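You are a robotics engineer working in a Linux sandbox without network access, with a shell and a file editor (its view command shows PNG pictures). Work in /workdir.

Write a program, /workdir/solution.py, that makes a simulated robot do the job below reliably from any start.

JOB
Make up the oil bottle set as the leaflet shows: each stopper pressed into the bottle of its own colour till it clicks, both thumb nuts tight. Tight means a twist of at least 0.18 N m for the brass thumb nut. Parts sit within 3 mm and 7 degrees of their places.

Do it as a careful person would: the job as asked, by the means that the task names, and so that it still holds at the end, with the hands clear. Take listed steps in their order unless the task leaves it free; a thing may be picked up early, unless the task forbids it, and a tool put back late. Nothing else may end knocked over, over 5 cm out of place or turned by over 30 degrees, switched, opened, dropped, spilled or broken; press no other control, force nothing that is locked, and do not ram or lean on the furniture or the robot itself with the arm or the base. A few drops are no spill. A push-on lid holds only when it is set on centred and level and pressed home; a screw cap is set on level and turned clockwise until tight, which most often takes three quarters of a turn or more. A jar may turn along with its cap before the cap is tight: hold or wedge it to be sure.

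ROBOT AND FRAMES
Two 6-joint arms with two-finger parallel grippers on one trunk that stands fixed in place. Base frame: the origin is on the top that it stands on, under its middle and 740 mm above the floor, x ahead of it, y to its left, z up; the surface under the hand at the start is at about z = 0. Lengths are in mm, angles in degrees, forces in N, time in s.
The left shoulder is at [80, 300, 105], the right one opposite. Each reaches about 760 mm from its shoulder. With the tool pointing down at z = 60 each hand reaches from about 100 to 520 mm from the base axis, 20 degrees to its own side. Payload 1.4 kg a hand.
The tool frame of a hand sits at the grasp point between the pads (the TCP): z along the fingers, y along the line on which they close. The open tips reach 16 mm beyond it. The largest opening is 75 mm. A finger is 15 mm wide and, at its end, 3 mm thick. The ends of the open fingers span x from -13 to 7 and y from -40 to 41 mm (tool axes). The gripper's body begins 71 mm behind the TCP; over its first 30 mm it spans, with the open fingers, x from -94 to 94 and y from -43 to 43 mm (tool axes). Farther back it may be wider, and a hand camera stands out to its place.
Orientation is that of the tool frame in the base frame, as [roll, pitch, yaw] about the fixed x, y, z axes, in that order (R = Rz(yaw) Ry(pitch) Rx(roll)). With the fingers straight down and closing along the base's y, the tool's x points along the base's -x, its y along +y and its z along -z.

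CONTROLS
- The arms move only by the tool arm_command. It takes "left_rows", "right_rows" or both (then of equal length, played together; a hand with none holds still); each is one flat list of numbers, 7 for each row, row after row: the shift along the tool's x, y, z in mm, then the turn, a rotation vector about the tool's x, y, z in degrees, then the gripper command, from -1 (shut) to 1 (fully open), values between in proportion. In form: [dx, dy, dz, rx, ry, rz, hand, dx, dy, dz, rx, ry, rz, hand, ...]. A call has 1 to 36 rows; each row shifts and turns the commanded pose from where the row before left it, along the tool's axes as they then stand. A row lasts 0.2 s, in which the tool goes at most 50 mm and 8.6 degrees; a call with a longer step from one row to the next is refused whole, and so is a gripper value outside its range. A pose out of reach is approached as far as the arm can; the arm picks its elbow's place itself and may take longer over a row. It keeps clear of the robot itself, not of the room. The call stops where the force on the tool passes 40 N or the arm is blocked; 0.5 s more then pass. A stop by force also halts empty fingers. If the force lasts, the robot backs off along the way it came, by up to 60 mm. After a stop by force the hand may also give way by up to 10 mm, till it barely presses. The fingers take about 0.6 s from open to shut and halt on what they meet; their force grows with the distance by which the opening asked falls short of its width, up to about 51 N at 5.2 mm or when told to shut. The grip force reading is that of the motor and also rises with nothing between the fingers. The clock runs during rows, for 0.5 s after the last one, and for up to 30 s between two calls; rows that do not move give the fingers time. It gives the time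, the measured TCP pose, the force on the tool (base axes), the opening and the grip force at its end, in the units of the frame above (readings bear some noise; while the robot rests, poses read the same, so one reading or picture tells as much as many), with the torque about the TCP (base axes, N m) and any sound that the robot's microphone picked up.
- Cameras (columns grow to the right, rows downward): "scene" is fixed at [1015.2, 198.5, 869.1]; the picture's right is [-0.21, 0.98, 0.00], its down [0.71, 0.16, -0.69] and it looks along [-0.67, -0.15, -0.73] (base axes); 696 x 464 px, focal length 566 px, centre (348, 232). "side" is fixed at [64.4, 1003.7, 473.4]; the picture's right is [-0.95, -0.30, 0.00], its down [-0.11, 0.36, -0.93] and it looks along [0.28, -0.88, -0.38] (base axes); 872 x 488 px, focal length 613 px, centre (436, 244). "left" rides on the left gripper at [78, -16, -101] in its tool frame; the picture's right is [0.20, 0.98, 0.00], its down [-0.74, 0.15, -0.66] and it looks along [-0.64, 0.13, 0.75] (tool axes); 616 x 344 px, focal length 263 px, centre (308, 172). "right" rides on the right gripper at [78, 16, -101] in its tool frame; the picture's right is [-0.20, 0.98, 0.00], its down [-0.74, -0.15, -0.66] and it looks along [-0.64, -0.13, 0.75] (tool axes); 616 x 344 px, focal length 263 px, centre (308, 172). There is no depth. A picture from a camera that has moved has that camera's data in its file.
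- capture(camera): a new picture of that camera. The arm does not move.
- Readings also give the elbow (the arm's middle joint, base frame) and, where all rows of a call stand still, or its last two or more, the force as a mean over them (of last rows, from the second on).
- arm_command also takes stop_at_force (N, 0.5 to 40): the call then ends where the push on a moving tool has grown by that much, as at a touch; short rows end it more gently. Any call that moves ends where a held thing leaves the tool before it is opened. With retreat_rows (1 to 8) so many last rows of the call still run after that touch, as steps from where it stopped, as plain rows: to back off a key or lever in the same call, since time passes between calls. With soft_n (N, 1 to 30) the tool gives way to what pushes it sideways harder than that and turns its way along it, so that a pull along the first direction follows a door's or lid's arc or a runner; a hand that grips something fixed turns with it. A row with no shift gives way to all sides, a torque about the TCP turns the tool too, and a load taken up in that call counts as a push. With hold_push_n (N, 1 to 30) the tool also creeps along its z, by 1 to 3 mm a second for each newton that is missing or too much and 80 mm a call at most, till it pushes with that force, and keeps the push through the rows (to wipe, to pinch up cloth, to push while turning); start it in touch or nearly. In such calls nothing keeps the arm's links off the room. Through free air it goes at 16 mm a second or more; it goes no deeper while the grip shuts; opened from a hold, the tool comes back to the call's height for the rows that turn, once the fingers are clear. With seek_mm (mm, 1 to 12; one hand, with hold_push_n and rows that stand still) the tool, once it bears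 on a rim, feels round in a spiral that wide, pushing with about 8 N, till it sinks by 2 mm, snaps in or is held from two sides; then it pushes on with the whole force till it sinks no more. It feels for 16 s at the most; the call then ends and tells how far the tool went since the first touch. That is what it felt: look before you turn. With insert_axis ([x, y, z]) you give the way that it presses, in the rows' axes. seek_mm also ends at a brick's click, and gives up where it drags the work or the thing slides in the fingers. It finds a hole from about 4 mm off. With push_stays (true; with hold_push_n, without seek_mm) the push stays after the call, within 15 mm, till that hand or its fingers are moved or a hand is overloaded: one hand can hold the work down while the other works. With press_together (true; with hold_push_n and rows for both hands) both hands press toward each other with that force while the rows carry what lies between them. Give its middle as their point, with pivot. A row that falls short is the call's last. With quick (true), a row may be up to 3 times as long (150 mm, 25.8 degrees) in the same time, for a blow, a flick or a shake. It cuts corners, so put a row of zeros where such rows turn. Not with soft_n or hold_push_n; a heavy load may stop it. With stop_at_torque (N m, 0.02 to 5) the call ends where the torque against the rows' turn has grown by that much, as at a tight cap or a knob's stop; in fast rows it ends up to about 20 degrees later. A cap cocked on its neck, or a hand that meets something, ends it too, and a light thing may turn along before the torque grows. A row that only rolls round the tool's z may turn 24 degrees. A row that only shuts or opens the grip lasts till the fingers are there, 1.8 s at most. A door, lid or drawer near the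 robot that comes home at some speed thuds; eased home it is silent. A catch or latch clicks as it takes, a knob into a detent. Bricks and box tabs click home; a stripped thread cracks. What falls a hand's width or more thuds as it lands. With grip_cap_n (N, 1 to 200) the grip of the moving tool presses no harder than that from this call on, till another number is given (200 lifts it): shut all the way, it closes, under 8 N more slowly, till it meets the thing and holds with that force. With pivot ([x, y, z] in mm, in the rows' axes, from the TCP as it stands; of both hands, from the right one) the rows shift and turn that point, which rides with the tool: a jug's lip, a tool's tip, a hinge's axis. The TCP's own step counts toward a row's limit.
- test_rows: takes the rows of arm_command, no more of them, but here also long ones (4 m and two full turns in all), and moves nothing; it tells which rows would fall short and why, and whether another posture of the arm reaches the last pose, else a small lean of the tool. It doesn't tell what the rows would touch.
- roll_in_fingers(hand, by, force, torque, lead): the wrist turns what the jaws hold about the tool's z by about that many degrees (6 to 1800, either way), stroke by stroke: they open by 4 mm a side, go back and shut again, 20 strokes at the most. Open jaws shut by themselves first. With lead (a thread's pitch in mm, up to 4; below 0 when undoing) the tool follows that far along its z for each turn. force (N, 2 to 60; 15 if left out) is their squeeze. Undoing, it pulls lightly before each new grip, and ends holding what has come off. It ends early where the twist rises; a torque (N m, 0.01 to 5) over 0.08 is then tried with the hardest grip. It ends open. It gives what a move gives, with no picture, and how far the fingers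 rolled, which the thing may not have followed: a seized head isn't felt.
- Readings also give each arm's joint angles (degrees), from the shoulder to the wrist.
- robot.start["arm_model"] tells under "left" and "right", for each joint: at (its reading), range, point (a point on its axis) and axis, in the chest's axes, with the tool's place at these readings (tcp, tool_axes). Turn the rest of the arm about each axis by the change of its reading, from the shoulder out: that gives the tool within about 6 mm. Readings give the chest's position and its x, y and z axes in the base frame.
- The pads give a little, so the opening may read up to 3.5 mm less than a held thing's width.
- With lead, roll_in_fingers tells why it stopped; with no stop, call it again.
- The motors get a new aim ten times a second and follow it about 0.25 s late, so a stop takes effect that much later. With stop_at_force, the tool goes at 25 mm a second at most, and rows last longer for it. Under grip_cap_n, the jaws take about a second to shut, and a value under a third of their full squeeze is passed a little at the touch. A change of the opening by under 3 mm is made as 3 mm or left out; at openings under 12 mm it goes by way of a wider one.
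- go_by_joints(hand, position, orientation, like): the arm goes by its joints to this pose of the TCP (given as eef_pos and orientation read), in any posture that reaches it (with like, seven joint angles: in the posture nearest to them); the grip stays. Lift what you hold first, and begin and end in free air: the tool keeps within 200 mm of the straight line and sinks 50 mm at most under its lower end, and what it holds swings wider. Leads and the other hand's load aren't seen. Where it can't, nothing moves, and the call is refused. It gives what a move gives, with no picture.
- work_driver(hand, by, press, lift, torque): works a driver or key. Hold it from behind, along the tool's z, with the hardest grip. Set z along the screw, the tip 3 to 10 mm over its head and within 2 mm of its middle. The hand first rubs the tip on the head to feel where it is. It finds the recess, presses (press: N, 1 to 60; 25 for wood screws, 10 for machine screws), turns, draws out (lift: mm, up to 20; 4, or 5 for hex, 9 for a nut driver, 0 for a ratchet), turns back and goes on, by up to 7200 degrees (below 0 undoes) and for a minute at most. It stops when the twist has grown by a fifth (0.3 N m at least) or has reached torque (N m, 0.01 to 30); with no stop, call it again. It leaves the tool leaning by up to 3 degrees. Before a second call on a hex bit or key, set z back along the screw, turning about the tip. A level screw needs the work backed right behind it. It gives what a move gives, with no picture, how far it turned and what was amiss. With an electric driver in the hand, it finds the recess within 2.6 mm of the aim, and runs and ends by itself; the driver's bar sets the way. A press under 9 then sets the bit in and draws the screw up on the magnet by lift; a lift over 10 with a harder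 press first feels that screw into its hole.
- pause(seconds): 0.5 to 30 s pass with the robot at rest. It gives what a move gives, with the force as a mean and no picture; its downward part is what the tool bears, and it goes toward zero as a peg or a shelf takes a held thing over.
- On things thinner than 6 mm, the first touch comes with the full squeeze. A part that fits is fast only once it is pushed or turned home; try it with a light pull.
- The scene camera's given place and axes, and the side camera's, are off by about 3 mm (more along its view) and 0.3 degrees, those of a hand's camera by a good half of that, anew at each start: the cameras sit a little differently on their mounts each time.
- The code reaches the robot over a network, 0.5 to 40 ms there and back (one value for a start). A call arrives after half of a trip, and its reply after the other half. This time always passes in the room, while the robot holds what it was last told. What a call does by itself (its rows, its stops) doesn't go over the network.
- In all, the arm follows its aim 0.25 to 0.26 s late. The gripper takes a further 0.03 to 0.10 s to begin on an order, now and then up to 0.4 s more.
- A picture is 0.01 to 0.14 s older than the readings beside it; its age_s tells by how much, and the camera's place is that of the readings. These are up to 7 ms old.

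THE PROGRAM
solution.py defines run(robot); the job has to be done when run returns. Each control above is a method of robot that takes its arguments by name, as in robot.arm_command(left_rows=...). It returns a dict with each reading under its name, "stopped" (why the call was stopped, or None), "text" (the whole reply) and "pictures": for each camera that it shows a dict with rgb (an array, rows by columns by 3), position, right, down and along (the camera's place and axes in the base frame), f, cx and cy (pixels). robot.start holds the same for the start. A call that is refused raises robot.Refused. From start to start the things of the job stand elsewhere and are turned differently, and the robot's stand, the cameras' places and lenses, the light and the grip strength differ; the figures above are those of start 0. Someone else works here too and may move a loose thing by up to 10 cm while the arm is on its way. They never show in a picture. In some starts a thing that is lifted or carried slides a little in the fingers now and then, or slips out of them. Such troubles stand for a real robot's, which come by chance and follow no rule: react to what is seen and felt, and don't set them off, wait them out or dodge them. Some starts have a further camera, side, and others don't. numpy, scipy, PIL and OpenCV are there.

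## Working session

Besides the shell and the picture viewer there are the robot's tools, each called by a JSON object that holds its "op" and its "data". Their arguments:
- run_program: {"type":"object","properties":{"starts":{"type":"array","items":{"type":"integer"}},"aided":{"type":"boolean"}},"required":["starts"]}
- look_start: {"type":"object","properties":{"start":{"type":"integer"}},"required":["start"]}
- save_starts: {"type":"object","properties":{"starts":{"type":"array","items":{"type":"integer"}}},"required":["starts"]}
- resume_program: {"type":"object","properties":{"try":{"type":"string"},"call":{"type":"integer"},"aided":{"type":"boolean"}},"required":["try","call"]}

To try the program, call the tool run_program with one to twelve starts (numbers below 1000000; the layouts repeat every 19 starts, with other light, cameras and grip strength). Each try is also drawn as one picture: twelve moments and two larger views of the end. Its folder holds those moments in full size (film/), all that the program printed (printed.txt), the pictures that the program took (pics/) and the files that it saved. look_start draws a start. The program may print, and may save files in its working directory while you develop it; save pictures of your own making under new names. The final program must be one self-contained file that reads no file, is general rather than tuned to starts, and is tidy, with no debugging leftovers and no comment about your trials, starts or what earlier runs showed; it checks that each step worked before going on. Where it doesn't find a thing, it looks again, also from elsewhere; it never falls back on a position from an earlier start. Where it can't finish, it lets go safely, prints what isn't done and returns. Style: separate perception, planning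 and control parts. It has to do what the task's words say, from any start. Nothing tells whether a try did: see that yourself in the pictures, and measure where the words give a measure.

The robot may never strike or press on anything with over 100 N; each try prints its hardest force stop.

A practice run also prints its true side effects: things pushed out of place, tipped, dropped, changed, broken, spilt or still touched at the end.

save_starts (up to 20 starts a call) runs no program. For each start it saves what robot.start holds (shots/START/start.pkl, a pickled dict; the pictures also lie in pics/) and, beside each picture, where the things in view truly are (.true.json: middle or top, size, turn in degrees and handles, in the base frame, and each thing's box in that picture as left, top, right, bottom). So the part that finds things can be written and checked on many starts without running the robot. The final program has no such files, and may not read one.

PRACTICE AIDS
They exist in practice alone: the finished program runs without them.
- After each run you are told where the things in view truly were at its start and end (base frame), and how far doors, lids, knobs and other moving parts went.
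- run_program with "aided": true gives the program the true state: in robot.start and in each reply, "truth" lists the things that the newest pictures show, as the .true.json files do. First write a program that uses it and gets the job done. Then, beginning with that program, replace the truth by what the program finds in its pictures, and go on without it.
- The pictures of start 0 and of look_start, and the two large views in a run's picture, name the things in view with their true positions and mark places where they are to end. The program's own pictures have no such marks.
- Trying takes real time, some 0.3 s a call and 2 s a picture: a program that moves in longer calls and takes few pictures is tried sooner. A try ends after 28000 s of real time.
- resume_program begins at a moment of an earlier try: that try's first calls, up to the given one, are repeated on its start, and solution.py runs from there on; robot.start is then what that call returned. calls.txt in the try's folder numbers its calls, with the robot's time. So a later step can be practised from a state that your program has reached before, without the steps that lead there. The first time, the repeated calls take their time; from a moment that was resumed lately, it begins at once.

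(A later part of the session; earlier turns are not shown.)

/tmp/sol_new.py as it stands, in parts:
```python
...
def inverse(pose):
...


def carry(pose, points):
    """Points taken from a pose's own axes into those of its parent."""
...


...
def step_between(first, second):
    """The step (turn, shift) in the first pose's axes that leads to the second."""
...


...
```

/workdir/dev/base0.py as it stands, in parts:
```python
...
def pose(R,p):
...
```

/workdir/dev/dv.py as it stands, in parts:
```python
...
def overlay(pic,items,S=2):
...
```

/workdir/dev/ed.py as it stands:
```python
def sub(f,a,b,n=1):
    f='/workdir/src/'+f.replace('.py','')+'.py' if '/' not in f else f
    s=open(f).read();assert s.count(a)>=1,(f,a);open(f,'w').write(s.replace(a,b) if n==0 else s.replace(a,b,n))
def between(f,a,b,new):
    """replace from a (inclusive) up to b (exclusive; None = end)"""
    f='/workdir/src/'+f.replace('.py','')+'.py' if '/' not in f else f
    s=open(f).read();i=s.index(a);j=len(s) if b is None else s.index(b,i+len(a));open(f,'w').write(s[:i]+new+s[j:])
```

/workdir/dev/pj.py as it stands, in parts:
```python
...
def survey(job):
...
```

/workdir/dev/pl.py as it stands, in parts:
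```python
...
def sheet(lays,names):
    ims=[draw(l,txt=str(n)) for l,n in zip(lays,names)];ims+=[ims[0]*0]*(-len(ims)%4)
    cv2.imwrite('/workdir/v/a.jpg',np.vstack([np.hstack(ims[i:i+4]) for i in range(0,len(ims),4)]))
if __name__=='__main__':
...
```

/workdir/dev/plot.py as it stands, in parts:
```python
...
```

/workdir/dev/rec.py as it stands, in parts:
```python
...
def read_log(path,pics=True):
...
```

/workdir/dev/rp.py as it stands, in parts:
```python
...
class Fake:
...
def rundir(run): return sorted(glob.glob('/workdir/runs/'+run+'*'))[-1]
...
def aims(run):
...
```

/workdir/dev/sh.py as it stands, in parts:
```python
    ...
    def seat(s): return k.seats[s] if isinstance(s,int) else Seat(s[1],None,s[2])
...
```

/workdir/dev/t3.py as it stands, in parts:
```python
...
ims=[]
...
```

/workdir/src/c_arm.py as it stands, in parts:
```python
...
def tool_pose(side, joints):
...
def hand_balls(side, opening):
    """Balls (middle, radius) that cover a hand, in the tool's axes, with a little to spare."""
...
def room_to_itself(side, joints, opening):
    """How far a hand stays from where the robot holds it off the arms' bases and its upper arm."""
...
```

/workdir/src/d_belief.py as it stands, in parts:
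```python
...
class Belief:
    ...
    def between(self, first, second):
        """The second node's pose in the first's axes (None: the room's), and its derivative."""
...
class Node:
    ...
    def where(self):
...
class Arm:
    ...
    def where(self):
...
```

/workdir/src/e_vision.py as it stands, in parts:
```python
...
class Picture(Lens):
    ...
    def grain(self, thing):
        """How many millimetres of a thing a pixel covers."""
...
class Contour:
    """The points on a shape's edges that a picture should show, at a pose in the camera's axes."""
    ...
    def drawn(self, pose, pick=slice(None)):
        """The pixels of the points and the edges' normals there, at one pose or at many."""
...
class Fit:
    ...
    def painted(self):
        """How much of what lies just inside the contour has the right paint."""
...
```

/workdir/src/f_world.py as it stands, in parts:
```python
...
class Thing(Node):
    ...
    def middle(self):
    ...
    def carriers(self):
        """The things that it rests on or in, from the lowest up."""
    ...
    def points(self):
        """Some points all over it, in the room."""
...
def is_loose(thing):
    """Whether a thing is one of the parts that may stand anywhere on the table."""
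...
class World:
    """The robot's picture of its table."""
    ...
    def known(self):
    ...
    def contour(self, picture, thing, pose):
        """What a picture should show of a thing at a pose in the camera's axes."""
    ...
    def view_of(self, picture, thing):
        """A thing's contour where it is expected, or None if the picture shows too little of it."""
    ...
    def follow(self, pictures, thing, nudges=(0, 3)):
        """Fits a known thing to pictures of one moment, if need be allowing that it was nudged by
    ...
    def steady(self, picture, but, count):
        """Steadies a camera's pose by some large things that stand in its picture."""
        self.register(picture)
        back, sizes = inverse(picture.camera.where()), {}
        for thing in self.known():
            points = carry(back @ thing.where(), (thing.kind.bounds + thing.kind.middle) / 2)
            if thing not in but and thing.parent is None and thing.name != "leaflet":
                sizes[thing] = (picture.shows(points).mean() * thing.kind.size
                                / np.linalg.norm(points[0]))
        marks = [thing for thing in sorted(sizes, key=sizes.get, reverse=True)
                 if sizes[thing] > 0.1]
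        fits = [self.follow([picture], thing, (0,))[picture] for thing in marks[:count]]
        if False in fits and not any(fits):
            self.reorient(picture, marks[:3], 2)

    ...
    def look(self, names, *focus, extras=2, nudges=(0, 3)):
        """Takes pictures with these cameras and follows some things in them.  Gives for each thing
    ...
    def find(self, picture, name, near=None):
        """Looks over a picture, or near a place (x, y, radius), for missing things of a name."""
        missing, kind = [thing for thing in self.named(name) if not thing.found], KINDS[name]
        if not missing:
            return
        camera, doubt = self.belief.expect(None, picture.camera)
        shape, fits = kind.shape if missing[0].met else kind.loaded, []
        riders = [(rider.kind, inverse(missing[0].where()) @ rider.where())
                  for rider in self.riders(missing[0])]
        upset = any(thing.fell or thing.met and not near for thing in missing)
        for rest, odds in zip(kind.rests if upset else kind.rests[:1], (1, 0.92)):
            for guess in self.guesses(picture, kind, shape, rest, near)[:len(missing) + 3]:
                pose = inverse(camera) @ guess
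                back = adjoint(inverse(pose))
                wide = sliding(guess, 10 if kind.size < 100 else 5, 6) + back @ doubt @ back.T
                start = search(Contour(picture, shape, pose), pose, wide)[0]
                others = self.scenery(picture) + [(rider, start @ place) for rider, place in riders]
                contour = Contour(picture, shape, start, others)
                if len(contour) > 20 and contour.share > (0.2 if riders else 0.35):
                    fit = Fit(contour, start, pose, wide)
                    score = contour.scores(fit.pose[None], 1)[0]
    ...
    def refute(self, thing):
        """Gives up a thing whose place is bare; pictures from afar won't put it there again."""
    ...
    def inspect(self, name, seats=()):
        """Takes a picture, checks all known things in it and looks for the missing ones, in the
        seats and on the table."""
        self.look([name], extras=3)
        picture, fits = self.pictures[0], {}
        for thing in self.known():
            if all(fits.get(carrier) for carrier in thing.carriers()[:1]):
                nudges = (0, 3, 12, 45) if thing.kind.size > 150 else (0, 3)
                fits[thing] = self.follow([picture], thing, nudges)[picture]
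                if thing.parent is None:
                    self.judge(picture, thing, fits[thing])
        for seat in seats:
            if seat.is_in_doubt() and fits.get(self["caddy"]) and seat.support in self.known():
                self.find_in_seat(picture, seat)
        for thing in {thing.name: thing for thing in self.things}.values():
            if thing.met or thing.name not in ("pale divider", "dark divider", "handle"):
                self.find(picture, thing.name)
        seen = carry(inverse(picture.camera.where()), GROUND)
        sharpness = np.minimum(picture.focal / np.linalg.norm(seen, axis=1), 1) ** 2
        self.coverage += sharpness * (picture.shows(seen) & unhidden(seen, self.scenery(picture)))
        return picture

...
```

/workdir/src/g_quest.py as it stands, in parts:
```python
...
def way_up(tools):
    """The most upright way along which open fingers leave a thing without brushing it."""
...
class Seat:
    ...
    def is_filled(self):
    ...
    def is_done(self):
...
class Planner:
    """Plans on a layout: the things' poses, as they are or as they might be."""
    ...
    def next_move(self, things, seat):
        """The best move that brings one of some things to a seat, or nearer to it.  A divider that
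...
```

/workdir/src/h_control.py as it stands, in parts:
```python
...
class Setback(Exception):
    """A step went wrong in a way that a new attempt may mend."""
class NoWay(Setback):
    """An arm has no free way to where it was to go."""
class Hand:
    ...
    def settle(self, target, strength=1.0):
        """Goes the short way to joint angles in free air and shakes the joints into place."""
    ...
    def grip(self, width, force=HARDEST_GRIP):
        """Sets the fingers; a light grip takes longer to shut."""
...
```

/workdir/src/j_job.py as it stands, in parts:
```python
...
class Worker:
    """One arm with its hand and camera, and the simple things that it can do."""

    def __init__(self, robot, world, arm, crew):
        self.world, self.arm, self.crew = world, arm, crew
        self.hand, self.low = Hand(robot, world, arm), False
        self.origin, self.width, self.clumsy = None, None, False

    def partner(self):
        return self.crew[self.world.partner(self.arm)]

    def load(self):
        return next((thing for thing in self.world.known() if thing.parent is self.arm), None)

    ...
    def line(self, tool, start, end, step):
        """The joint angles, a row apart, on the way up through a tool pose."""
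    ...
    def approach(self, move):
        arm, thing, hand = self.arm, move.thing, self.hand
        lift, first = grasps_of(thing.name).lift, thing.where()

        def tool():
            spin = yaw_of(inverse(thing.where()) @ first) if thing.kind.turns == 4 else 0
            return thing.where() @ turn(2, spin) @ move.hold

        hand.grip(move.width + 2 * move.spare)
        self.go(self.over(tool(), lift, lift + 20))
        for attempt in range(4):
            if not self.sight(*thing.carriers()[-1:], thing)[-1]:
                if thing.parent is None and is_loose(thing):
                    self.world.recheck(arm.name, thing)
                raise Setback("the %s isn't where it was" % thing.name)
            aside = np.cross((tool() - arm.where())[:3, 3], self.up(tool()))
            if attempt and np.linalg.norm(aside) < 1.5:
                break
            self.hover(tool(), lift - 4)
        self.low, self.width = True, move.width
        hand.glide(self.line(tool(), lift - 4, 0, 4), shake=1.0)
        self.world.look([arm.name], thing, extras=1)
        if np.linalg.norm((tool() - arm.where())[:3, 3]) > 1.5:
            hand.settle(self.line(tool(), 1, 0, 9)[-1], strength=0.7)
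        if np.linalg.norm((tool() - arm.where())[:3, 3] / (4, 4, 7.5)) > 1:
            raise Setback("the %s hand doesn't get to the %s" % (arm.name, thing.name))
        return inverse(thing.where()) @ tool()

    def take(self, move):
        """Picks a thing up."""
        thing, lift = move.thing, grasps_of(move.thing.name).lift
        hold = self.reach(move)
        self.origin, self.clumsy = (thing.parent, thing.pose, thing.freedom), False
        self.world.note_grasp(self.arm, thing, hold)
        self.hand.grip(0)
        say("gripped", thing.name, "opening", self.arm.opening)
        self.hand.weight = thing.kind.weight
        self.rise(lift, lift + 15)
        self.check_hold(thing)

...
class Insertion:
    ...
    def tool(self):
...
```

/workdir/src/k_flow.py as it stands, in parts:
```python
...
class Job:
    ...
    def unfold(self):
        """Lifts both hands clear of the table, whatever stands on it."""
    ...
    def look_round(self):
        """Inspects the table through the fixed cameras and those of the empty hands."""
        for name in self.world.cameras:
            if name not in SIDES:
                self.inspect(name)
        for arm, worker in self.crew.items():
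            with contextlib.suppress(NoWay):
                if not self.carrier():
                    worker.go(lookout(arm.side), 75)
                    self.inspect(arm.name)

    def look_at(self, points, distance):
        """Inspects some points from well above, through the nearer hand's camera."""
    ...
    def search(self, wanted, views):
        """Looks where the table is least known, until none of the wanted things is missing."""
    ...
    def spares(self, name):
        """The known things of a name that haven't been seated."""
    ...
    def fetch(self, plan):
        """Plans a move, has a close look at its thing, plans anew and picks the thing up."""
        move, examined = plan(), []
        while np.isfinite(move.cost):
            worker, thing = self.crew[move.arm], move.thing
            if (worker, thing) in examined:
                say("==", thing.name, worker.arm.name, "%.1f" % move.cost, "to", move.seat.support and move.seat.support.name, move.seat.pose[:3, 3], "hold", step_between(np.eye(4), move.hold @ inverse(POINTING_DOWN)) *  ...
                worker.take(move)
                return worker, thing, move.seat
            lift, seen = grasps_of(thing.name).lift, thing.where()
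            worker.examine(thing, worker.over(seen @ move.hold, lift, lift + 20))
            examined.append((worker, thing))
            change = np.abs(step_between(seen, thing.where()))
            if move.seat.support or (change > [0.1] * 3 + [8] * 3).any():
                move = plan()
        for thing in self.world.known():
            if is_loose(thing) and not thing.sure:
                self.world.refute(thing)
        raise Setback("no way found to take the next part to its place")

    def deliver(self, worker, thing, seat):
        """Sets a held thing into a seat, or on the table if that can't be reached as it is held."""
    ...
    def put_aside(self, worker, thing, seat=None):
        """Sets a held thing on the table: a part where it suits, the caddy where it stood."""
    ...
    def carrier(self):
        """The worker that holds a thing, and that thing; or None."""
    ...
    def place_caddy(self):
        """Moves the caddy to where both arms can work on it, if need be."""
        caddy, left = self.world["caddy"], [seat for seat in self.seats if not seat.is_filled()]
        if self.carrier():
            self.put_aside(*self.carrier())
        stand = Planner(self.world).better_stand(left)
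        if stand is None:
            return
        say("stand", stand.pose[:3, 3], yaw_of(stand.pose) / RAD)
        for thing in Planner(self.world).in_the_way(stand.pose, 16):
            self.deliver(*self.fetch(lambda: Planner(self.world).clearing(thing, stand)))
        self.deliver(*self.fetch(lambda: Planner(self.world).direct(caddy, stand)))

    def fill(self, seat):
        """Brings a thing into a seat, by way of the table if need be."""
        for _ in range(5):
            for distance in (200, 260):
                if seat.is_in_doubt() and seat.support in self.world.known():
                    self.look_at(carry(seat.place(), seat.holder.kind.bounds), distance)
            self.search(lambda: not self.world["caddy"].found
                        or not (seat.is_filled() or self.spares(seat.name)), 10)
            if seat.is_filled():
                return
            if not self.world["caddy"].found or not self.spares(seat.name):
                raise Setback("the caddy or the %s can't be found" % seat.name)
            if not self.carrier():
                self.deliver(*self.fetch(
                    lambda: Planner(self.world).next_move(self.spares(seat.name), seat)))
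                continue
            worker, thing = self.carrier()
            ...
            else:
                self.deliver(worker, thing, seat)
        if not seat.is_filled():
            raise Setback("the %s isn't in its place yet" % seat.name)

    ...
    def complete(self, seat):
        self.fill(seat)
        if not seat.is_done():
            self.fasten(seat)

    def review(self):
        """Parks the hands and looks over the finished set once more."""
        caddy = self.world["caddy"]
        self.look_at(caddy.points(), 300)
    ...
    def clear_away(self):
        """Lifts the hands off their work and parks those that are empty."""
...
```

{"op": "run_program", "data": {"starts": [1000], "aided": true}}

```text
start 1000: the program ran to its end; ended at 158 s after 68 calls; force stops 0; side effects: none; picture: runs/043_start1000/film.png
truly, at the start (base frame, mm): oak caddy middle [556.0, -128.0, 105.0], turned 99.0 degrees; pale divider middle [293.0, 274.0, 34.0], turned -88.0 degrees; dark divider middle [341.0, 275.0, 34.0], turned -88.0 degrees; oak handle middle [485.0, 262.0, 29.0], turned -87.0 degrees; green oil bottle middle [212.0, 11.0, 64.0], turned 131.0 degrees; cork drip collar middle [292.0, 6.0, 6.0], turned 101.0 degrees; black oil bottle middle [373.0, -258.0, 64.0], turned -119.0 degrees; cork drip collar middle [301.0, -59.0, 6.0], turned 153.0 degrees; white oil bottle middle [381.0, -127.0, 64.0], turned -79.0 degrees; cork drip collar middle [291.0, -143.0, 6.0], turned 97.0 degrees; blue oil bottle middle [323.0, -412.0, 64.0], turned -37.0 degrees; cork drip collar middle [135.0, -160.0, 6.0], turned -159.0 degrees; brass thumb nut middle [272.0, 127.0, 8.0], turned -27.0 degrees; brass thumb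 nut middle [479.0, 400.0, 8.0], turned 93.0 degrees; green stopper middle [373.0, 49.0, 14.0], turned -107.0 degrees; black stopper middle [140.0, 327.0, 14.0], turned -159.0 degrees
truly, at the end (base frame, mm): oak caddy middle [556.0, -128.0, 105.0], turned 99.0 degrees; pale divider middle [293.0, 274.0, 34.0], turned -88.0 degrees; dark divider middle [341.0, 275.0, 34.0], turned -88.0 degrees; oak handle middle [485.0, 262.0, 29.0], turned -87.0 degrees; green oil bottle middle [212.0, 11.0, 64.0], turned 131.0 degrees; cork drip collar middle [292.0, 6.0, 6.0], turned 101.0 degrees; black oil bottle middle [373.0, -258.0, 64.0], turned -119.0 degrees; cork drip collar middle [301.0, -59.0, 6.0], turned 153.0 degrees; white oil bottle middle [381.0, -127.0, 64.0], turned -79.0 degrees; cork drip collar middle [291.0, -143.0, 6.0], turned 97.0 degrees; blue oil bottle middle [323.0, -412.0, 64.0], turned -37.0 degrees; cork drip collar middle [135.0, -160.0, 6.0], turned -159.0 degrees; brass thumb nut middle [272.0, 127.0, 8.0], turned -27.0 degrees; brass thumb nut middle [479.0, 400.0, 8.0], turned 93.0 degrees; green stopper middle [373.0, 49.0, 14.0], turned -107.0 degrees; black stopper middle [140.0, 327.0, 14.0], turned -159.0 degrees
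Not done: the black stopper isn't in place.
```

```bash
cd /workdir; cut -c1-300 runs/043_start1000/say.txt | tail -40
```

```text
18 #9 p4 verify caddy [555.0 -132.9 104.5]
22 #11 p5 verify rest [484.3 258.5 11.5]
26 #14 p6 verify green bottle [210.9 9.2 64.0]
28 #16 p7 verify black stopper [138.5 323.0 13.3]
35 #18 p8 == black stopper left 22.2 to black bottle [0.0 0.0 128.0] hold [-20.4 -76.1 -25.2 -5.3 3.0 8.3]
46 #27 p11 SETBACK the left hand doesn't get to the black stopper
56 #33 p13 == black stopper left 32.0 to black bottle [0.0 0.0 128.0] hold [-20.4 -76.1 -25.2 -5.3 3.0 8.3]
64 #41 p16 SETBACK the left hand doesn't get to the black stopper
76 #50 p19 == black stopper left 37.3 to None [150.0 120.0 13.3] hold [-110.4 29.6 110.4 -5.2 3.0 9.0]
82 #58 p22 SETBACK the left hand doesn't get to the black stopper
91 #68 p24 END
```

```bash
cd /workdir; cat /tmp/t3.py; python /tmp/t3.py 042_start1002 2>&1 | cut -c1-220 | tail -70
```

```text
import sys; sys.path.insert(0,'/workdir/dev')
from rp import *
run=sys.argv[1]
L=read_log(rundir(run),False);F=Fake(L,0);S['r']=F
os.makedirs('/tmp/rp',exist_ok=True);os.chdir('/tmp/rp');lib.say=lambda *a:print(*[fm(x) for x in a]) if a else 0
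_ad=World.admit;_lo=World.lose;_in=World.inspect
def admit(w,t,g,p,f):
    _ad(w,t,g,p,f);print('  +',t.name,t.middle().round(),'m%.2f p%.2f len%.0f sh%.2f d%.0f'%(f.matched,f.painted(),f.length,f.contour.share,f.pose[2,3]))
def lose(w,t): _lo(w,t);print('  -',t.name,t.middle().round())
def inspect(w,n,*a):
    print("inspect",n,"call",F.n+1);p=_in(w,n,*a)
    if len(sys.argv)>2:
        x=carry(inverse(p.camera.where()),np.array([eval(sys.argv[2])],float));print("     target px",p.project(x)[0].round(),"d %.0f"%np.linalg.norm(x),"shown",p.shows(x)[0],unhidden(x,w.scenery(p))[0])
    return p
World.admit=admit;World.lose=lose;World.inspect=inspect
j=Job(F);S['w']=w=j.world;j.unfold()
try: j.survey()
except Exception as e: print(repr(e))
inspect scene call 3
  + caddy [313. -99. 104.] m0.73 p0.78 len116 sh0.39 d1195
  + rest [448. 722.  11.] m0.67 p0.60 len54 sh1.00 d1607
  + block [577. 754.  12.] m0.68 p0.49 len55 sh0.95 d1638
  + leaflet [646. 120. 121.] m0.92 p0.98 len148 sh0.75 d1355
  + black bottle [ 224. -287.   64.] m0.80 p0.80 len48 sh1.00 d1082
  + green bottle [ 128. -118.   64.] m0.85 p0.95 len46 sh1.00 d1135
  + blue bottle [ 431. -357.   64.] m0.84 p0.95 len51 sh1.00 d1102
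  + white bottle [ 283. -403.   64.] m0.68 p0.75 len50 sh1.00 d1044
  + collar [ 194. -585.    5.] m0.97 p1.00 len43 sh1.00 d939
  + collar [ 315. -289.    5.] m0.99 p0.96 len30 sh1.00 d1104
  + collar [ 145. -230.    5.] m0.91 p0.87 len34 sh0.93 d1089
  + nut [ 194. -109.    8.] m0.99 p0.86 len16 sh1.00 d1157
inspect side call 4
  - rest [445. 712.  11.]
  - block [576. 748.  12.]
  + rack [265. 123.  10.] m0.84 p0.71 len124 sh0.90 d1624
  + rest [392. 146.  11.] m0.75 p0.93 len40 sh0.62 d1664
  + block [363. 145.  12.] m0.99 p0.83 len80 sh0.68 d1651
  + nut [443. -81.   8.] m0.79 p0.66 len13 sh1.00 d1875
  + green stopper [491.  10.  13.] m0.85 p0.61 len18 sh1.00 d1816
  + blue stopper [ 98. -19.  13.] m0.88 p0.65 len21 sh1.00 d1661
inspect left call 6
  + white stopper [302. 334.  13.] m0.82 p0.82 len29 sh1.00 d452
inspect right call 9
  + collar [ 397. -257.    5.] m0.99 p1.00 len52 sh1.00 d485
verify rest [391.8 146.1 11.5]
inspect left call 12
verify blue bottle [427.4 -358.6 64.0]
inspect right call 15
verify collar [190.9 -584.6 5.5]
inspect right call 17
verify collar [397.3 -256.1 5.5]
inspect right call 19
verify green stopper [492.3 5.6 12.7]
inspect left call 22
  + black stopper [387. -53.  13.] m0.64 p0.40 len31 sh0.87 d366
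verify rest [392.4 145.4 11.5]
inspect left call 24
inspect right call 27
  - black stopper [387. -53.  13.]
  + black stopper [436.  83.  13.] m0.79 p0.52 len29 sh1.00 d453
inspect right call 29
```

```bash
cd /workdir; cat > /tmp/t7.py <<'EOF'
import sys;sys.path.insert(0,'/workdir/dev')
from rp import *
run=sys.argv[1];lo,hi=int(sys.argv[2]),int(sys.argv[3])
for n,h,Q,q,F,T,r in aims(run):
    if lo<=n<=hi: print(n,h,len(Q),'cmd',tool_pose(SIDES[h],Q[-1])[:3,3].round(1),'at',np.round(r[h+'_eef_pos'],1),'dq',((Q[-1]-q)/RAD).round(1),'F',F.round(0),'own %.1f'%room_to_itself(SIDES[h],Q[-1],40),[l for l in r['text'].split('\n') if 'body' in l or 'reach' in l or 'short' in l or 'itself' in l])
EOF
python /tmp/t7.py 043_start1000 19 28; python /tmp/t7.py 043_start1000 52 59
```

```text
19 left 4 cmd [206.9 321.4 215.1] at [207.1 321.8 214.6] dq [ 0.6 -0.3  0.1 -0.  -0.6 -0.6] F [ 0.  1. -1.] own 85.8 []
20 left 36 cmd [254.6 313.2 112.6] at [254.4 312.4 112.4] dq [ 0.1  0.2 -0.2  0.2  0.1 -0.5] F [-2.  0. -0.] own 95.8 []
21 left 11 cmd [166.2 326.5  59.9] at [167.  326.4  60.4] dq [-0.2  0.2  0.2 -0.   0.1  0. ] F [0. 0. 1.] own 22.3 []
23 left 13 cmd [154.  323.6  40.7] at [153.9 323.6  40.5] dq [-0.   0.1 -0.1  0.1  0.1  0. ] F [ 0. -0.  0.] own 10.8 []
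25 left 11 cmd [139.9 319.1  14.6] at [144.3 319.9  22.3] dq [ 0.   0.7  1.6 -2.  -0.7 -0.3] F [ 4. -2.  9.] own 1.0 []
27 left 8 cmd [140.1 318.3  13.8] at [144.2 320.1  22.2] dq [ 0.2  0.6  1.6 -2.2 -1.1 -0.5] F [ 4. -2. 10.] own 1.2 []
28 left 4 cmd [143.7 320.   21.6] at [144.6 320.4  22.6] dq [ 0.  -0.1  0.3 -0.3 -0.2  0.1] F [ 0. -0.  4.] own 2.3 []
52 left 8 cmd [166.3 333.1  60.9] at [167.8 332.9  61.3] dq [-0.1  0.1  0.2 -0.   0.4 -0.5] F [ 1. -0.  0.] own 23.3 []
54 left 13 cmd [154.9 330.7  40.4] at [154.3 330.8  39.6] dq [-0.1  0.  -0.2  0.2 -0.1  0.2] F [-0. -1.  0.] own 11.9 []
56 left 11 cmd [140.9 327.1  14.6] at [144.3 327.4  20.6] dq [ 0.1  0.2  1.5 -1.5  0.4  0.3] F [3. 1. 7.] own 0.9 []
58 left 8 cmd [140.8 327.4  14.9] at [144.3 327.3  20.5] dq [ 0.2  0.2  1.3 -1.4  0.5  0.1] F [3. 3. 8.] own 0.8 []
59 left 4 cmd [143.8 327.1  19.6] at [144.4 327.1  20.8] dq [-0.1  0.1  0.3 -0.3  0.2  0.2] F [0. 1. 2.] own 2.2 []
```

```bash
cd /workdir; cat > /tmp/t8.py <<'EOF'
import sys; sys.path.insert(0,'/workdir/dev')
from rp import *
run=sys.argv[1];names=sys.argv[2].split(',')
L=read_log(rundir(run),False);F=Fake(L,0);S['r']=F
os.makedirs('/tmp/rp',exist_ok=True);os.chdir('/tmp/rp');lib.say=lambda *a:0
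_in=World.inspect;_j=World.judge;IM=[]
def judge(w,p,t,f):
    if t.name in names:
        v=w.view_of(p,t);print('  judge',t.name,f and (round(f.matched,2),round(f.painted(),2)),'share',v and round(v.share,2),'grain %.1f'%p.grain(t),t.middle().round(),t.sure)
    _j(w,p,t,f)
def inspect(w,n,*a):
    print("inspect",n,"call",F.n+1);p=_in(w,n,*a);it=[]
    for t in w.known():
        if t.name in names or t.parent and t.parent.name in names:
            T=w.belief.between(p.camera,t)[0];it.append((w.contour(p,t,T),T))
    it=[i for i in it if len(i[0])]
    if it:
        im=overlay(p,it,2);u=np.vstack([c.drawn(T)[0] for c,T in it]).mean(0)*2;x,y=int(np.clip(u[0]-200,0,im.shape[1]-400)),int(np.clip(u[1]-150,0,im.shape[0]-300))
        im=im[y:y+300,x:x+400].copy();cv2.putText(im,'%s %d'%(n,F.n),(5,20),0,.6,(255,255,0),2);IM.append(im[...,::-1])
    return p
World.judge=judge;World.inspect=inspect
j=Job(F);S['w']=w=j.world;j.unfold()
try: j.survey()
except Exception as e: print(repr(e))
IM=(IM+[0*IM[0]]*12)[:min(12,-(-len(IM)//4)*4)]
cv2.imwrite('/workdir/v/a.jpg',np.vstack([np.hstack(IM[k:k+4]) for k in range(0,len(IM),4)]))
EOF
python /tmp/t8.py 042_start1002 "rest,black stopper"
```

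```text
inspect scene call 3
inspect side call 4
  judge rest False share 0.59 grain 2.0 [445. 712.  11.] False
inspect left call 6
  judge rest None share None grain 1.8 [392. 146.  11.] False
inspect right call 9
  judge rest None share None grain 2.2 [392. 146.  11.] False
inspect left call 12
  judge rest None share None grain 1.4 [392. 146.  11.] False
inspect right call 15
  judge rest None share None grain 2.0 [392. 146.  11.] False
inspect right call 17
  judge rest None share None grain 2.5 [392. 146.  11.] False
inspect right call 19
  judge rest None share None grain 2.0 [392. 146.  11.] False
inspect left call 22
  judge rest None share None grain 1.1 [392. 146.  11.] False
inspect left call 24
  judge rest None share None grain 1.3 [392. 145.  11.] False
  judge black stopper None share 0.43 grain 1.5 [387. -53.  13.] True
inspect right call 27
  judge rest (np.float32(0.79), np.float32(0.62)) share 0.38 grain 1.9 [392. 145.  11.] False
  judge black stopper False share 0.85 grain 1.4 [387. -53.  13.] True
inspect right call 29
  judge rest None share None grain 2.1 [393. 145.  11.] False
  judge black stopper None share 0.18 grain 2.1 [436.  83.  13.] True
```

View /workdir/v/a.jpg

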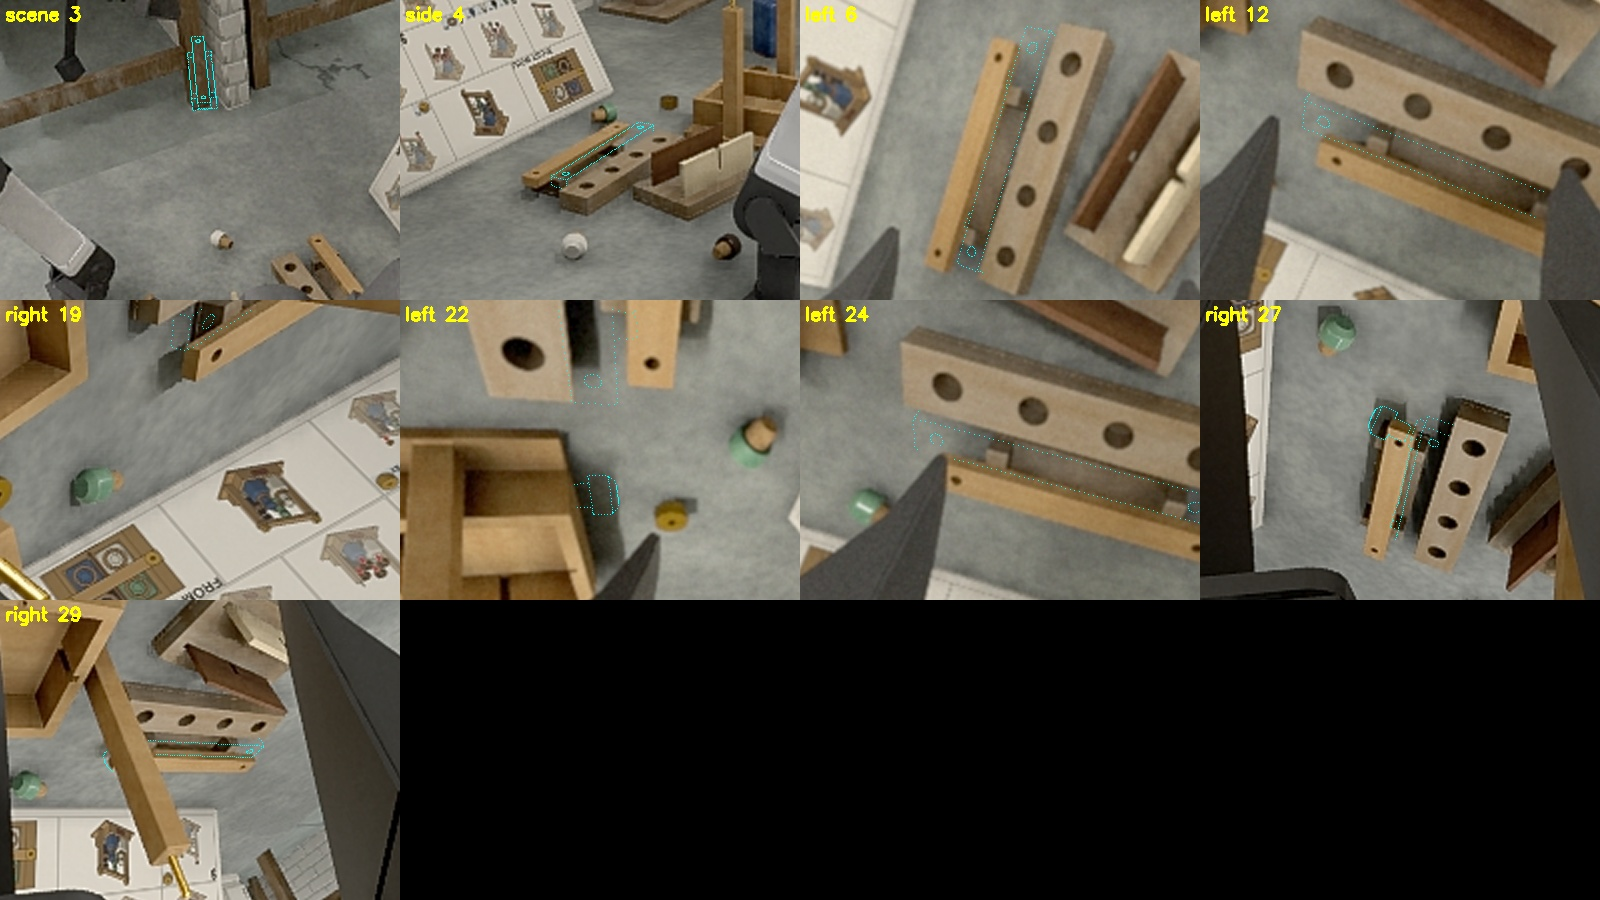

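```bash
cd /workdir; cat > /tmp/t9.py <<'EOF'
import sys; sys.path.insert(0,'/workdir/dev')
from rp import *
run='042_start1002'
L=read_log(rundir(run),False);F=Fake(L,0);S['r']=F
os.makedirs('/tmp/rp',exist_ok=True);os.chdir('/tmp/rp');lib.say=lambda *a:0
_j=World.judge
def judge(w,p,t,f):
    if t.name=='rest':
        T=w.belief.between(p.camera,t)[0];c=Contour(p,t.kind.shape,T)
        print(F.n,len(c),round(c.share,2),[(o.name,round(Contour(p,t.kind.shape,T,[(o.kind,inverse(p.camera.where())@o.where())]).share,2)) for o in w.known() if o is not t and Contour(p,t.kind.shape,T,[(o.kind,inverse(p.camera.where())@o.where())]).share<c.share-.01],t.where()[:3,2],w['handle'].pose[:3,3])
    _j(w,p,t,f)
World.judge=judge
j=Job(F);S['w']=w=j.world;j.unfold();j.survey()
EOF
python /tmp/t9.py
```

```text
4 242 1.0 [('handle', 0.59)] [-0.  0.  1.] [ 0.  0. 23.]
6 208 1.0 [('block', 0.41), ('handle', 0.62)] [-0.  0.  1.] [ 0.  0. 23.]
9 0 0.0 [] [-0.  0.  1.] [ 0.  0. 23.]
12 215 0.99 [('block', 0.39), ('handle', 0.56)] [-0.  0.  1.] [ 0.  0. 23.]
15 0 0.0 [] [-0.  0.  1.] [ 0.  0. 23.]
17 0 0.0 [] [-0.  0.  1.] [ 0.  0. 23.]
19 27 0.11 [('handle', 0.0)] [-0.  0.  1.] [ 0.  0. 23.]
22 27 0.15 [('block', 0.11), ('handle', 0.09)] [-0.  0.  1.] [ 0.  0. 23.]
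24 208 1.0 [('block', 0.4), ('handle', 0.57)] [-0.  0.  1.] [ 0.  0. 23.]
27 164 0.95 [('block', 0.55), ('handle', 0.73)] [-0.  0.  1.] [ 0.  0. 23.]
29 236 1.0 [('caddy', 0.84), ('block', 0.36), ('handle', 0.61)] [ 0. -0.  1.] [-0.19 -1.39 22.99]
```

```bash
cd /workdir; python - <<'EOF'
import sys; sys.path.insert(0,'/workdir/dev')
from ed import *
sub('f_world','''        shape, fits = kind.shape if missing[0].met else kind.loaded, []
        riders = [(rider.kind, inverse(missing[0].where()) @ rider.where())
                  for rider in self.riders(missing[0])]
''','''        riders = [(rider.kind, inverse(missing[0].where()) @ rider.where())
                  for rider in self.riders(missing[0])]
        shape, fits = kind.shape, []
        if not missing[0].met or len(riders) == len(kind.carries):
            shape, riders = kind.loaded, []
''')
between('f_world','''        for thing in self.known():
            if all(fits.get(carrier)''','''        for seat in seats:''','''        for thing in self.known():
            base = (thing.carriers() + [thing])[0]
            vouches = base is thing or base.found and not base.sure and fits.get(base) is None
            if vouches or fits.get(base):
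                nudges = (0, 3, 12, 45) if thing.kind.size > 150 else (0, 3)
                fits[thing] = self.follow([picture], thing, nudges)[picture]
                if vouches and base.parent is None:
                    self.judge(picture, base, fits[thing])
''')
sub('f_world','''        seats and on the table."""
        self.look([name], extras=3)''','''        seats and on the table.  A thing that is hidden under its load is judged by that."""
        self.look([name], extras=3)''')
sub('k_flow','''        for thing in self.world.known():
            if is_loose(thing) and not thing.sure:
                self.world.refute(thing)
        raise Setback("no way found to take the next part to its place")
''','''        raise NoWay("no way found to take the next part to its place")

    def reconsider(self, name):
        """Has another look round the spare things of a name, for what only seems in the way."""
        world = self.world
        for thing in self.spares(name):
            self.look_at(thing.points(), 260)
        for thing in world.known():
            if thing.parent is None and not thing.sure and thing.name != "leaflet":
                world.refute(thing)
        self.search(lambda: any(thing.met and not thing.found for thing in world.things), 3)
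''')
sub('k_flow','''        self.fill(seat)
        if not seat.is_done():''','''        try:
            self.fill(seat)
        except NoWay:
            self.clear_away()
            self.reconsider(seat.name)
            raise
        if not seat.is_done():''')
sub('j_job','''        if np.linalg.norm((tool() - arm.where())[:3, 3]) > 1.5:
            hand.settle(self.line(tool(), 1, 0, 9)[-1], strength=0.7)
        if np.linalg.norm((tool() - arm.where())[:3, 3] / (4, 4, 7.5)) > 1:
            raise Setback("the %s hand doesn't get to the %s" % (arm.name, thing.name))
        return inverse(thing.where()) @ tool()
''','''        self.close_in(tool(), thing)
        return inverse(thing.where()) @ tool()

    def close_in(self, tool, thing):
        """Goes the last bit to a tool pose.  The table may hold a slanting hand up by its lower
        finger; the hand gets deeper with the fingers less open."""
        arm, up = self.arm, way_up(tool)
        balls = hand_balls(arm.side, round(arm.opening))
        sunk = max(0, (balls[:, 3] - carry(tool, balls[:, :3])[:, 2]).max())
        if np.linalg.norm((tool - arm.where())[:3, 3]) > 1.5:
            if sunk > 3:
                self.hand.grip(self.width + 4)
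            self.hand.settle(self.line(tool, 1, 0, 9)[-1], strength=0.7)
        off = (arm.where() - tool)[:3, 3]
        say("  off", off, "sunk %.1f" % sunk)
        off -= up / up[2] * np.clip(off[2], 0, 0.6 * sunk)
        if np.linalg.norm(off / (4, 4, 7.5)) > 1:
            raise Setback("the %s hand doesn't get to the %s" % (arm.name, thing.name))
''')
EOF
grep -n "NoWay" src/*.py; python /tmp/t8.py 042_start1002 "rest,black stopper" 2>&1 | head -20
```

```text
src/h_control.py:13:class NoWay(Setback):
src/j_job.py:36:            raise NoWay("no free way for the %s arm" % self.arm.name)
src/j_job.py:85:            with contextlib.suppress(NoWay):
src/k_flow.py:31:            with contextlib.suppress(NoWay):
src/k_flow.py:41:            with contextlib.suppress(NoWay):
src/k_flow.py:100:        raise NoWay("no way found to take the next part to its place")
src/k_flow.py:219:        except NoWay:
inspect scene call 3
inspect side call 4
  judge rest False share 0.59 grain 2.0 [445. 712.  11.] False
inspect left call 6
  judge rest (np.float32(0.75), np.float32(0.93)) share 0.5 grain 1.8 [421. 161.  12.] False
inspect right call 9
  judge rest None share None grain 2.3 [421. 160.  11.] False
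  judge rest None share None grain 2.3 [421. 160.  11.] False
Setback('the left arm was held up on its way')
```

{"op": "run_program", "data": {"starts": [1000,1002], "aided": true}}

```text
start 1000: the program ran to its end; ended at 140 s after 61 calls; force stops 0; side effects: none; picture: runs/044_start1000/film.png
truly, at the start (base frame, mm): oak caddy middle [556.0, -128.0, 105.0], turned 99.0 degrees; pale divider middle [293.0, 274.0, 34.0], turned -88.0 degrees; dark divider middle [341.0, 275.0, 34.0], turned -88.0 degrees; oak handle middle [485.0, 262.0, 29.0], turned -87.0 degrees; green oil bottle middle [212.0, 11.0, 64.0], turned 131.0 degrees; cork drip collar middle [292.0, 6.0, 6.0], turned 101.0 degrees; black oil bottle middle [373.0, -258.0, 64.0], turned -119.0 degrees; cork drip collar middle [301.0, -59.0, 6.0], turned 153.0 degrees; white oil bottle middle [381.0, -127.0, 64.0], turned -79.0 degrees; cork drip collar middle [291.0, -143.0, 6.0], turned 97.0 degrees; blue oil bottle middle [323.0, -412.0, 64.0], turned -37.0 degrees; cork drip collar middle [135.0, -160.0, 6.0], turned -159.0 degrees; brass thumb nut middle [272.0, 127.0, 8.0], turned -27.0 degrees; brass thumb nut middle [479.0, 400.0, 8.0], turned 93.0 degrees; green stopper middle [373.0, 49.0, 14.0], turned -107.0 degrees; black stopper middle [140.0, 327.0, 14.0], turned -159.0 degrees
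truly, at the end (base frame, mm): oak caddy middle [556.0, -128.0, 105.0], turned 99.0 degrees; pale divider middle [293.0, 274.0, 34.0], turned -88.0 degrees; dark divider middle [341.0, 275.0, 34.0], turned -88.0 degrees; oak handle middle [485.0, 262.0, 29.0], turned -87.0 degrees; green oil bottle middle [212.0, 11.0, 64.0], turned 131.0 degrees; cork drip collar middle [292.0, 6.0, 6.0], turned 101.0 degrees; black oil bottle middle [373.0, -258.0, 64.0], turned -119.0 degrees; cork drip collar middle [301.0, -59.0, 6.0], turned 153.0 degrees; white oil bottle middle [381.0, -127.0, 64.0], turned -79.0 degrees; cork drip collar middle [291.0, -143.0, 6.0], turned 97.0 degrees; blue oil bottle middle [323.0, -412.0, 64.0], turned -37.0 degrees; cork drip collar middle [135.0, -160.0, 6.0], turned -159.0 degrees; brass thumb nut middle [272.0, 127.0, 8.0], turned -27.0 degrees; brass thumb nut middle [479.0, 400.0, 8.0], turned 93.0 degrees; green stopper middle [373.0, 49.0, 14.0], turned -107.0 degrees; black stopper middle [135.0, 326.0, 13.0], turned -162.0 degrees
Not done: the black stopper isn't in place.

start 1002: the program ran to its end; ended at 181 s after 91 calls; force stops 0; side effects: none; picture: runs/044_start1002/film.png
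truly, at the start (base frame, mm): oak caddy middle [311.0, -96.0, 105.0], turned -87.0 degrees; pale divider middle [243.0, 133.0, 34.0], turned -101.0 degrees; dark divider middle [290.0, 123.0, 34.0], turned -101.0 degrees; oak handle middle [423.0, 165.0, 29.0], turned -90.0 degrees; green oil bottle middle [128.0, -110.0, 64.0], turned 73.0 degrees; cork drip collar middle [315.0, -282.0, 6.0], turned -142.0 degrees; black oil bottle middle [224.0, -281.0, 64.0], turned -5.0 degrees; cork drip collar middle [399.0, -249.0, 6.0], turned -78.0 degrees; white oil bottle middle [282.0, -397.0, 64.0], turned -168.0 degrees; cork drip collar middle [145.0, -222.0, 6.0], turned 146.0 degrees; blue oil bottle middle [430.0, -351.0, 64.0], turned 68.0 degrees; cork drip collar middle [194.0, -578.0, 6.0], turned -62.0 degrees; brass thumb nut middle [194.0, -101.0, 8.0], turned 1.0 degrees; brass thumb nut middle [444.0, -75.0, 8.0], turned 38.0 degrees; green stopper middle [493.0, 13.0, 14.0], turned -30.0 degrees; black stopper middle [153.0, 267.0, 14.0], turned -24.0 degrees
truly, at the end (base frame, mm): oak caddy middle [311.0, -96.0, 105.0], turned -87.0 degrees; pale divider middle [243.0, 133.0, 34.0], turned -101.0 degrees; dark divider middle [290.0, 123.0, 34.0], turned -101.0 degrees; oak handle middle [311.0, -96.0, 191.0], turned -87.0 degrees; green oil bottle middle [128.0, -110.0, 64.0], turned 73.0 degrees; cork drip collar middle [315.0, -282.0, 6.0], turned -142.0 degrees; black oil bottle middle [224.0, -281.0, 64.0], turned -5.0 degrees; cork drip collar middle [399.0, -249.0, 6.0], turned -78.0 degrees; white oil bottle middle [282.0, -397.0, 64.0], turned -168.0 degrees; cork drip collar middle [145.0, -222.0, 6.0], turned 146.0 degrees; blue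 oil bottle middle [430.0, -350.0, 64.0], turned 68.0 degrees; cork drip collar middle [194.0, -578.0, 6.0], turned -62.0 degrees; brass thumb nut middle [194.0, -101.0, 8.0], turned 1.0 degrees; brass thumb nut middle [444.0, -75.0, 8.0], turned 38.0 degrees; green stopper middle [493.0, 13.0, 14.0], turned -30.0 degrees; black stopper middle [153.0, 267.0, 14.0], turned -24.0 degrees
The set is made up.
```

```bash
cd /workdir; cut -c1-200 runs/044_start1000/say.txt | tail -40; echo; cut -c1-200 runs/044_start1002/say.txt | tail -30
```

```text
19 #9 p4 verify caddy [555.0 -133.0 104.5]
23 #11 p5 verify rest [484.3 258.3 11.5]
28 #14 p6 verify green bottle [211.0 6.9 64.0]
31 #16 p7 verify black stopper [138.4 322.6 13.3]
38 #18 p8 == black stopper left 20.4 to black bottle [0.0 0.0 128.0] hold [-20.4 -76.1 -25.2 -5.3 3.0 8.3]
51 #28 p11   off [5.4 1.6 7.9] sunk 3.7
51 #28 p11 SETBACK the left hand doesn't get to the black stopper
61 #34 p13 == black stopper left 31.9 to black bottle [0.0 0.0 128.0] hold [-20.4 -76.1 -25.2 -5.3 3.0 8.3]
73 #43 p16   off [4.9 1.8 7.8] sunk 4.0
73 #43 p16 SETBACK the left hand doesn't get to the black stopper
88 #54 p21 SETBACK no way found to take the next part to its place
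93 #61 p23 END

22 #9 p4 verify rest [420.9 160.3 11.5]
28 #12 p5 verify blue bottle [428.2 -357.7 64.0]
32 #15 p6 verify collar [190.9 -583.9 5.5]
34 #17 p7 verify collar [397.3 -255.0 5.5]
37 #19 p8 search ['black stopper']
42 #22 p9 search ['black stopper']
45 #24 p10 search ['black stopper']
49 #27 p11 search ['black stopper']
54 #30 p12 search ['black stopper']
57 #32 p13 search ['black stopper']
62 #35 p14 search ['black stopper']
77 #44 p17 == handle left 1.2 to caddy [0.0 0.0 184.2] hold [54.1 -0.0 171.7 4.8 -0.0 12.2]
83 #51 p20   off [0.2 -0.6 0.7] sunk 0.0
84 #52 p20 gripped handle opening 21.1
102 #62 p26    miss [-0.1 0.1 0.2 1.1 0.7 50.8] F [-0.5 -0.2 -0.5]
108 #68 p30    miss [-0.0 0.2 0.1 -0.1 0.2 31.7] F [-0.5 -0.2 -0.6]
113 #73 p34    miss [0.2 -0.3 -0.0 -0.7 -0.5 12.4] F [0.4 0.3 0.0]
113 #73 p34   gate 25 0 height 12.4
116 #76 p36    miss [-0.6 0.8 0.1 -1.0 -0.7 2.6] F [-0.2 -0.6 1.0]
116 #76 p36   down 2.6
128 #91 p42 END
```

```bash
cd /workdir; python - <<'EOF'
import sys; sys.path.insert(0,'/workdir/dev')
from ed import *
sub('j_job','np.clip(off[2], 0, 0.6 * sunk)','np.clip(off[2], 0, 1.3 * sunk)')
sub('j_job','''        self.origin, self.clumsy = (thing.parent, thing.pose, thing.freedom), False
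''','''        self.origin = thing.parent, thing.pose, thing.freedom
        self.clumsy = step_between(self.arm.where(), thing.where() @ hold)[5] > 7
''')
sub('j_job','''    """One arm with its hand and camera, and the simple things that it can do."""
''','''    """One arm with its hand and camera, and the simple things that it can do.

    low: whether the hand is down at its work.
    clumsy: whether it holds a thing so badly that this is best put down and taken anew."""
''')
between('k_flow','''            if not self.carrier():
                self.deliver(*self.fetch(
''','''        if not seat.is_filled():
            raise Setback("the %s isn't in its place yet"''','''            if self.carrier():
                worker, thing, goal = *self.carrier(), seat
            else:
                worker, thing, goal = self.fetch(
                    lambda: Planner(self.world).next_move(self.spares(seat.name), seat))
            if thing.name != seat.name:
                self.put_aside(worker, thing)
            elif worker.clumsy and is_loose(thing) and goal is seat:
                self.put_aside(worker, thing, seat)
            else:
                self.deliver(worker, thing, goal)
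''')
EOF
sed -n '/def fill/,/def fasten/p' src/k_flow.py
```

```text
    def fill(self, seat):
        """Brings a thing into a seat, by way of the table if need be."""
        for _ in range(5):
            for distance in (200, 260):
                if seat.is_in_doubt() and seat.support in self.world.known():
                    self.look_at(carry(seat.place(), seat.holder.kind.bounds), distance)
            self.search(lambda: not self.world["caddy"].found
                        or not (seat.is_filled() or self.spares(seat.name)), 10)
            if seat.is_filled():
                return
            if not self.world["caddy"].found or not self.spares(seat.name):
                raise Setback("the caddy or the %s can't be found" % seat.name)
            if self.carrier():
                worker, thing, goal = *self.carrier(), seat
            else:
                worker, thing, goal = self.fetch(
                    lambda: Planner(self.world).next_move(self.spares(seat.name), seat))
            if thing.name != seat.name:
                self.put_aside(worker, thing)
            elif worker.clumsy and is_loose(thing) and goal is seat:
                self.put_aside(worker, thing, seat)
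            else:
                self.deliver(worker, thing, goal)
        if not seat.is_filled():
            raise Setback("the %s isn't in its place yet" % seat.name)

    def fasten(self, seat):
```

{"op": "run_program", "data": {"starts": [1000], "aided": true}}

```text
start 1000: the program ran to its end; ended at 165 s after 93 calls; force stops 0; side effects: os black stopper is still touched; picture: runs/045_start1000/film.png
truly, at the start (base frame, mm): oak caddy middle [556.0, -128.0, 105.0], turned 99.0 degrees; pale divider middle [293.0, 274.0, 34.0], turned -88.0 degrees; dark divider middle [341.0, 275.0, 34.0], turned -88.0 degrees; oak handle middle [485.0, 262.0, 29.0], turned -87.0 degrees; green oil bottle middle [212.0, 11.0, 64.0], turned 131.0 degrees; cork drip collar middle [292.0, 6.0, 6.0], turned 101.0 degrees; black oil bottle middle [373.0, -258.0, 64.0], turned -119.0 degrees; cork drip collar middle [301.0, -59.0, 6.0], turned 153.0 degrees; white oil bottle middle [381.0, -127.0, 64.0], turned -79.0 degrees; cork drip collar middle [291.0, -143.0, 6.0], turned 97.0 degrees; blue oil bottle middle [323.0, -412.0, 64.0], turned -37.0 degrees; cork drip collar middle [135.0, -160.0, 6.0], turned -159.0 degrees; brass thumb nut middle [272.0, 127.0, 8.0], turned -27.0 degrees; brass thumb nut middle [479.0, 400.0, 8.0], turned 93.0 degrees; green stopper middle [373.0, 49.0, 14.0], turned -107.0 degrees; black stopper middle [140.0, 327.0, 14.0], turned -159.0 degrees
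truly, at the end (base frame, mm): oak caddy middle [556.0, -128.0, 105.0], turned 99.0 degrees; pale divider middle [293.0, 274.0, 34.0], turned -88.0 degrees; dark divider middle [341.0, 275.0, 34.0], turned -88.0 degrees; oak handle middle [485.0, 262.0, 29.0], turned -87.0 degrees; green oil bottle middle [212.0, 11.0, 64.0], turned 131.0 degrees; cork drip collar middle [292.0, 6.0, 6.0], turned 101.0 degrees; black oil bottle middle [373.0, -258.0, 64.0], turned -120.0 degrees; cork drip collar middle [301.0, -59.0, 6.0], turned 153.0 degrees; white oil bottle middle [381.0, -127.0, 64.0], turned -79.0 degrees; cork drip collar middle [291.0, -143.0, 6.0], turned 97.0 degrees; blue oil bottle middle [323.0, -412.0, 64.0], turned -37.0 degrees; cork drip collar middle [135.0, -160.0, 6.0], turned -159.0 degrees; brass thumb nut middle [272.0, 127.0, 8.0], turned -27.0 degrees; brass thumb nut middle [479.0, 400.0, 8.0], turned 93.0 degrees; green stopper middle [373.0, 49.0, 14.0], turned -107.0 degrees; black stopper middle [374.0, -259.0, 199.0], turned 158.0 degrees
Not done: the black stopper isn't in place.
```

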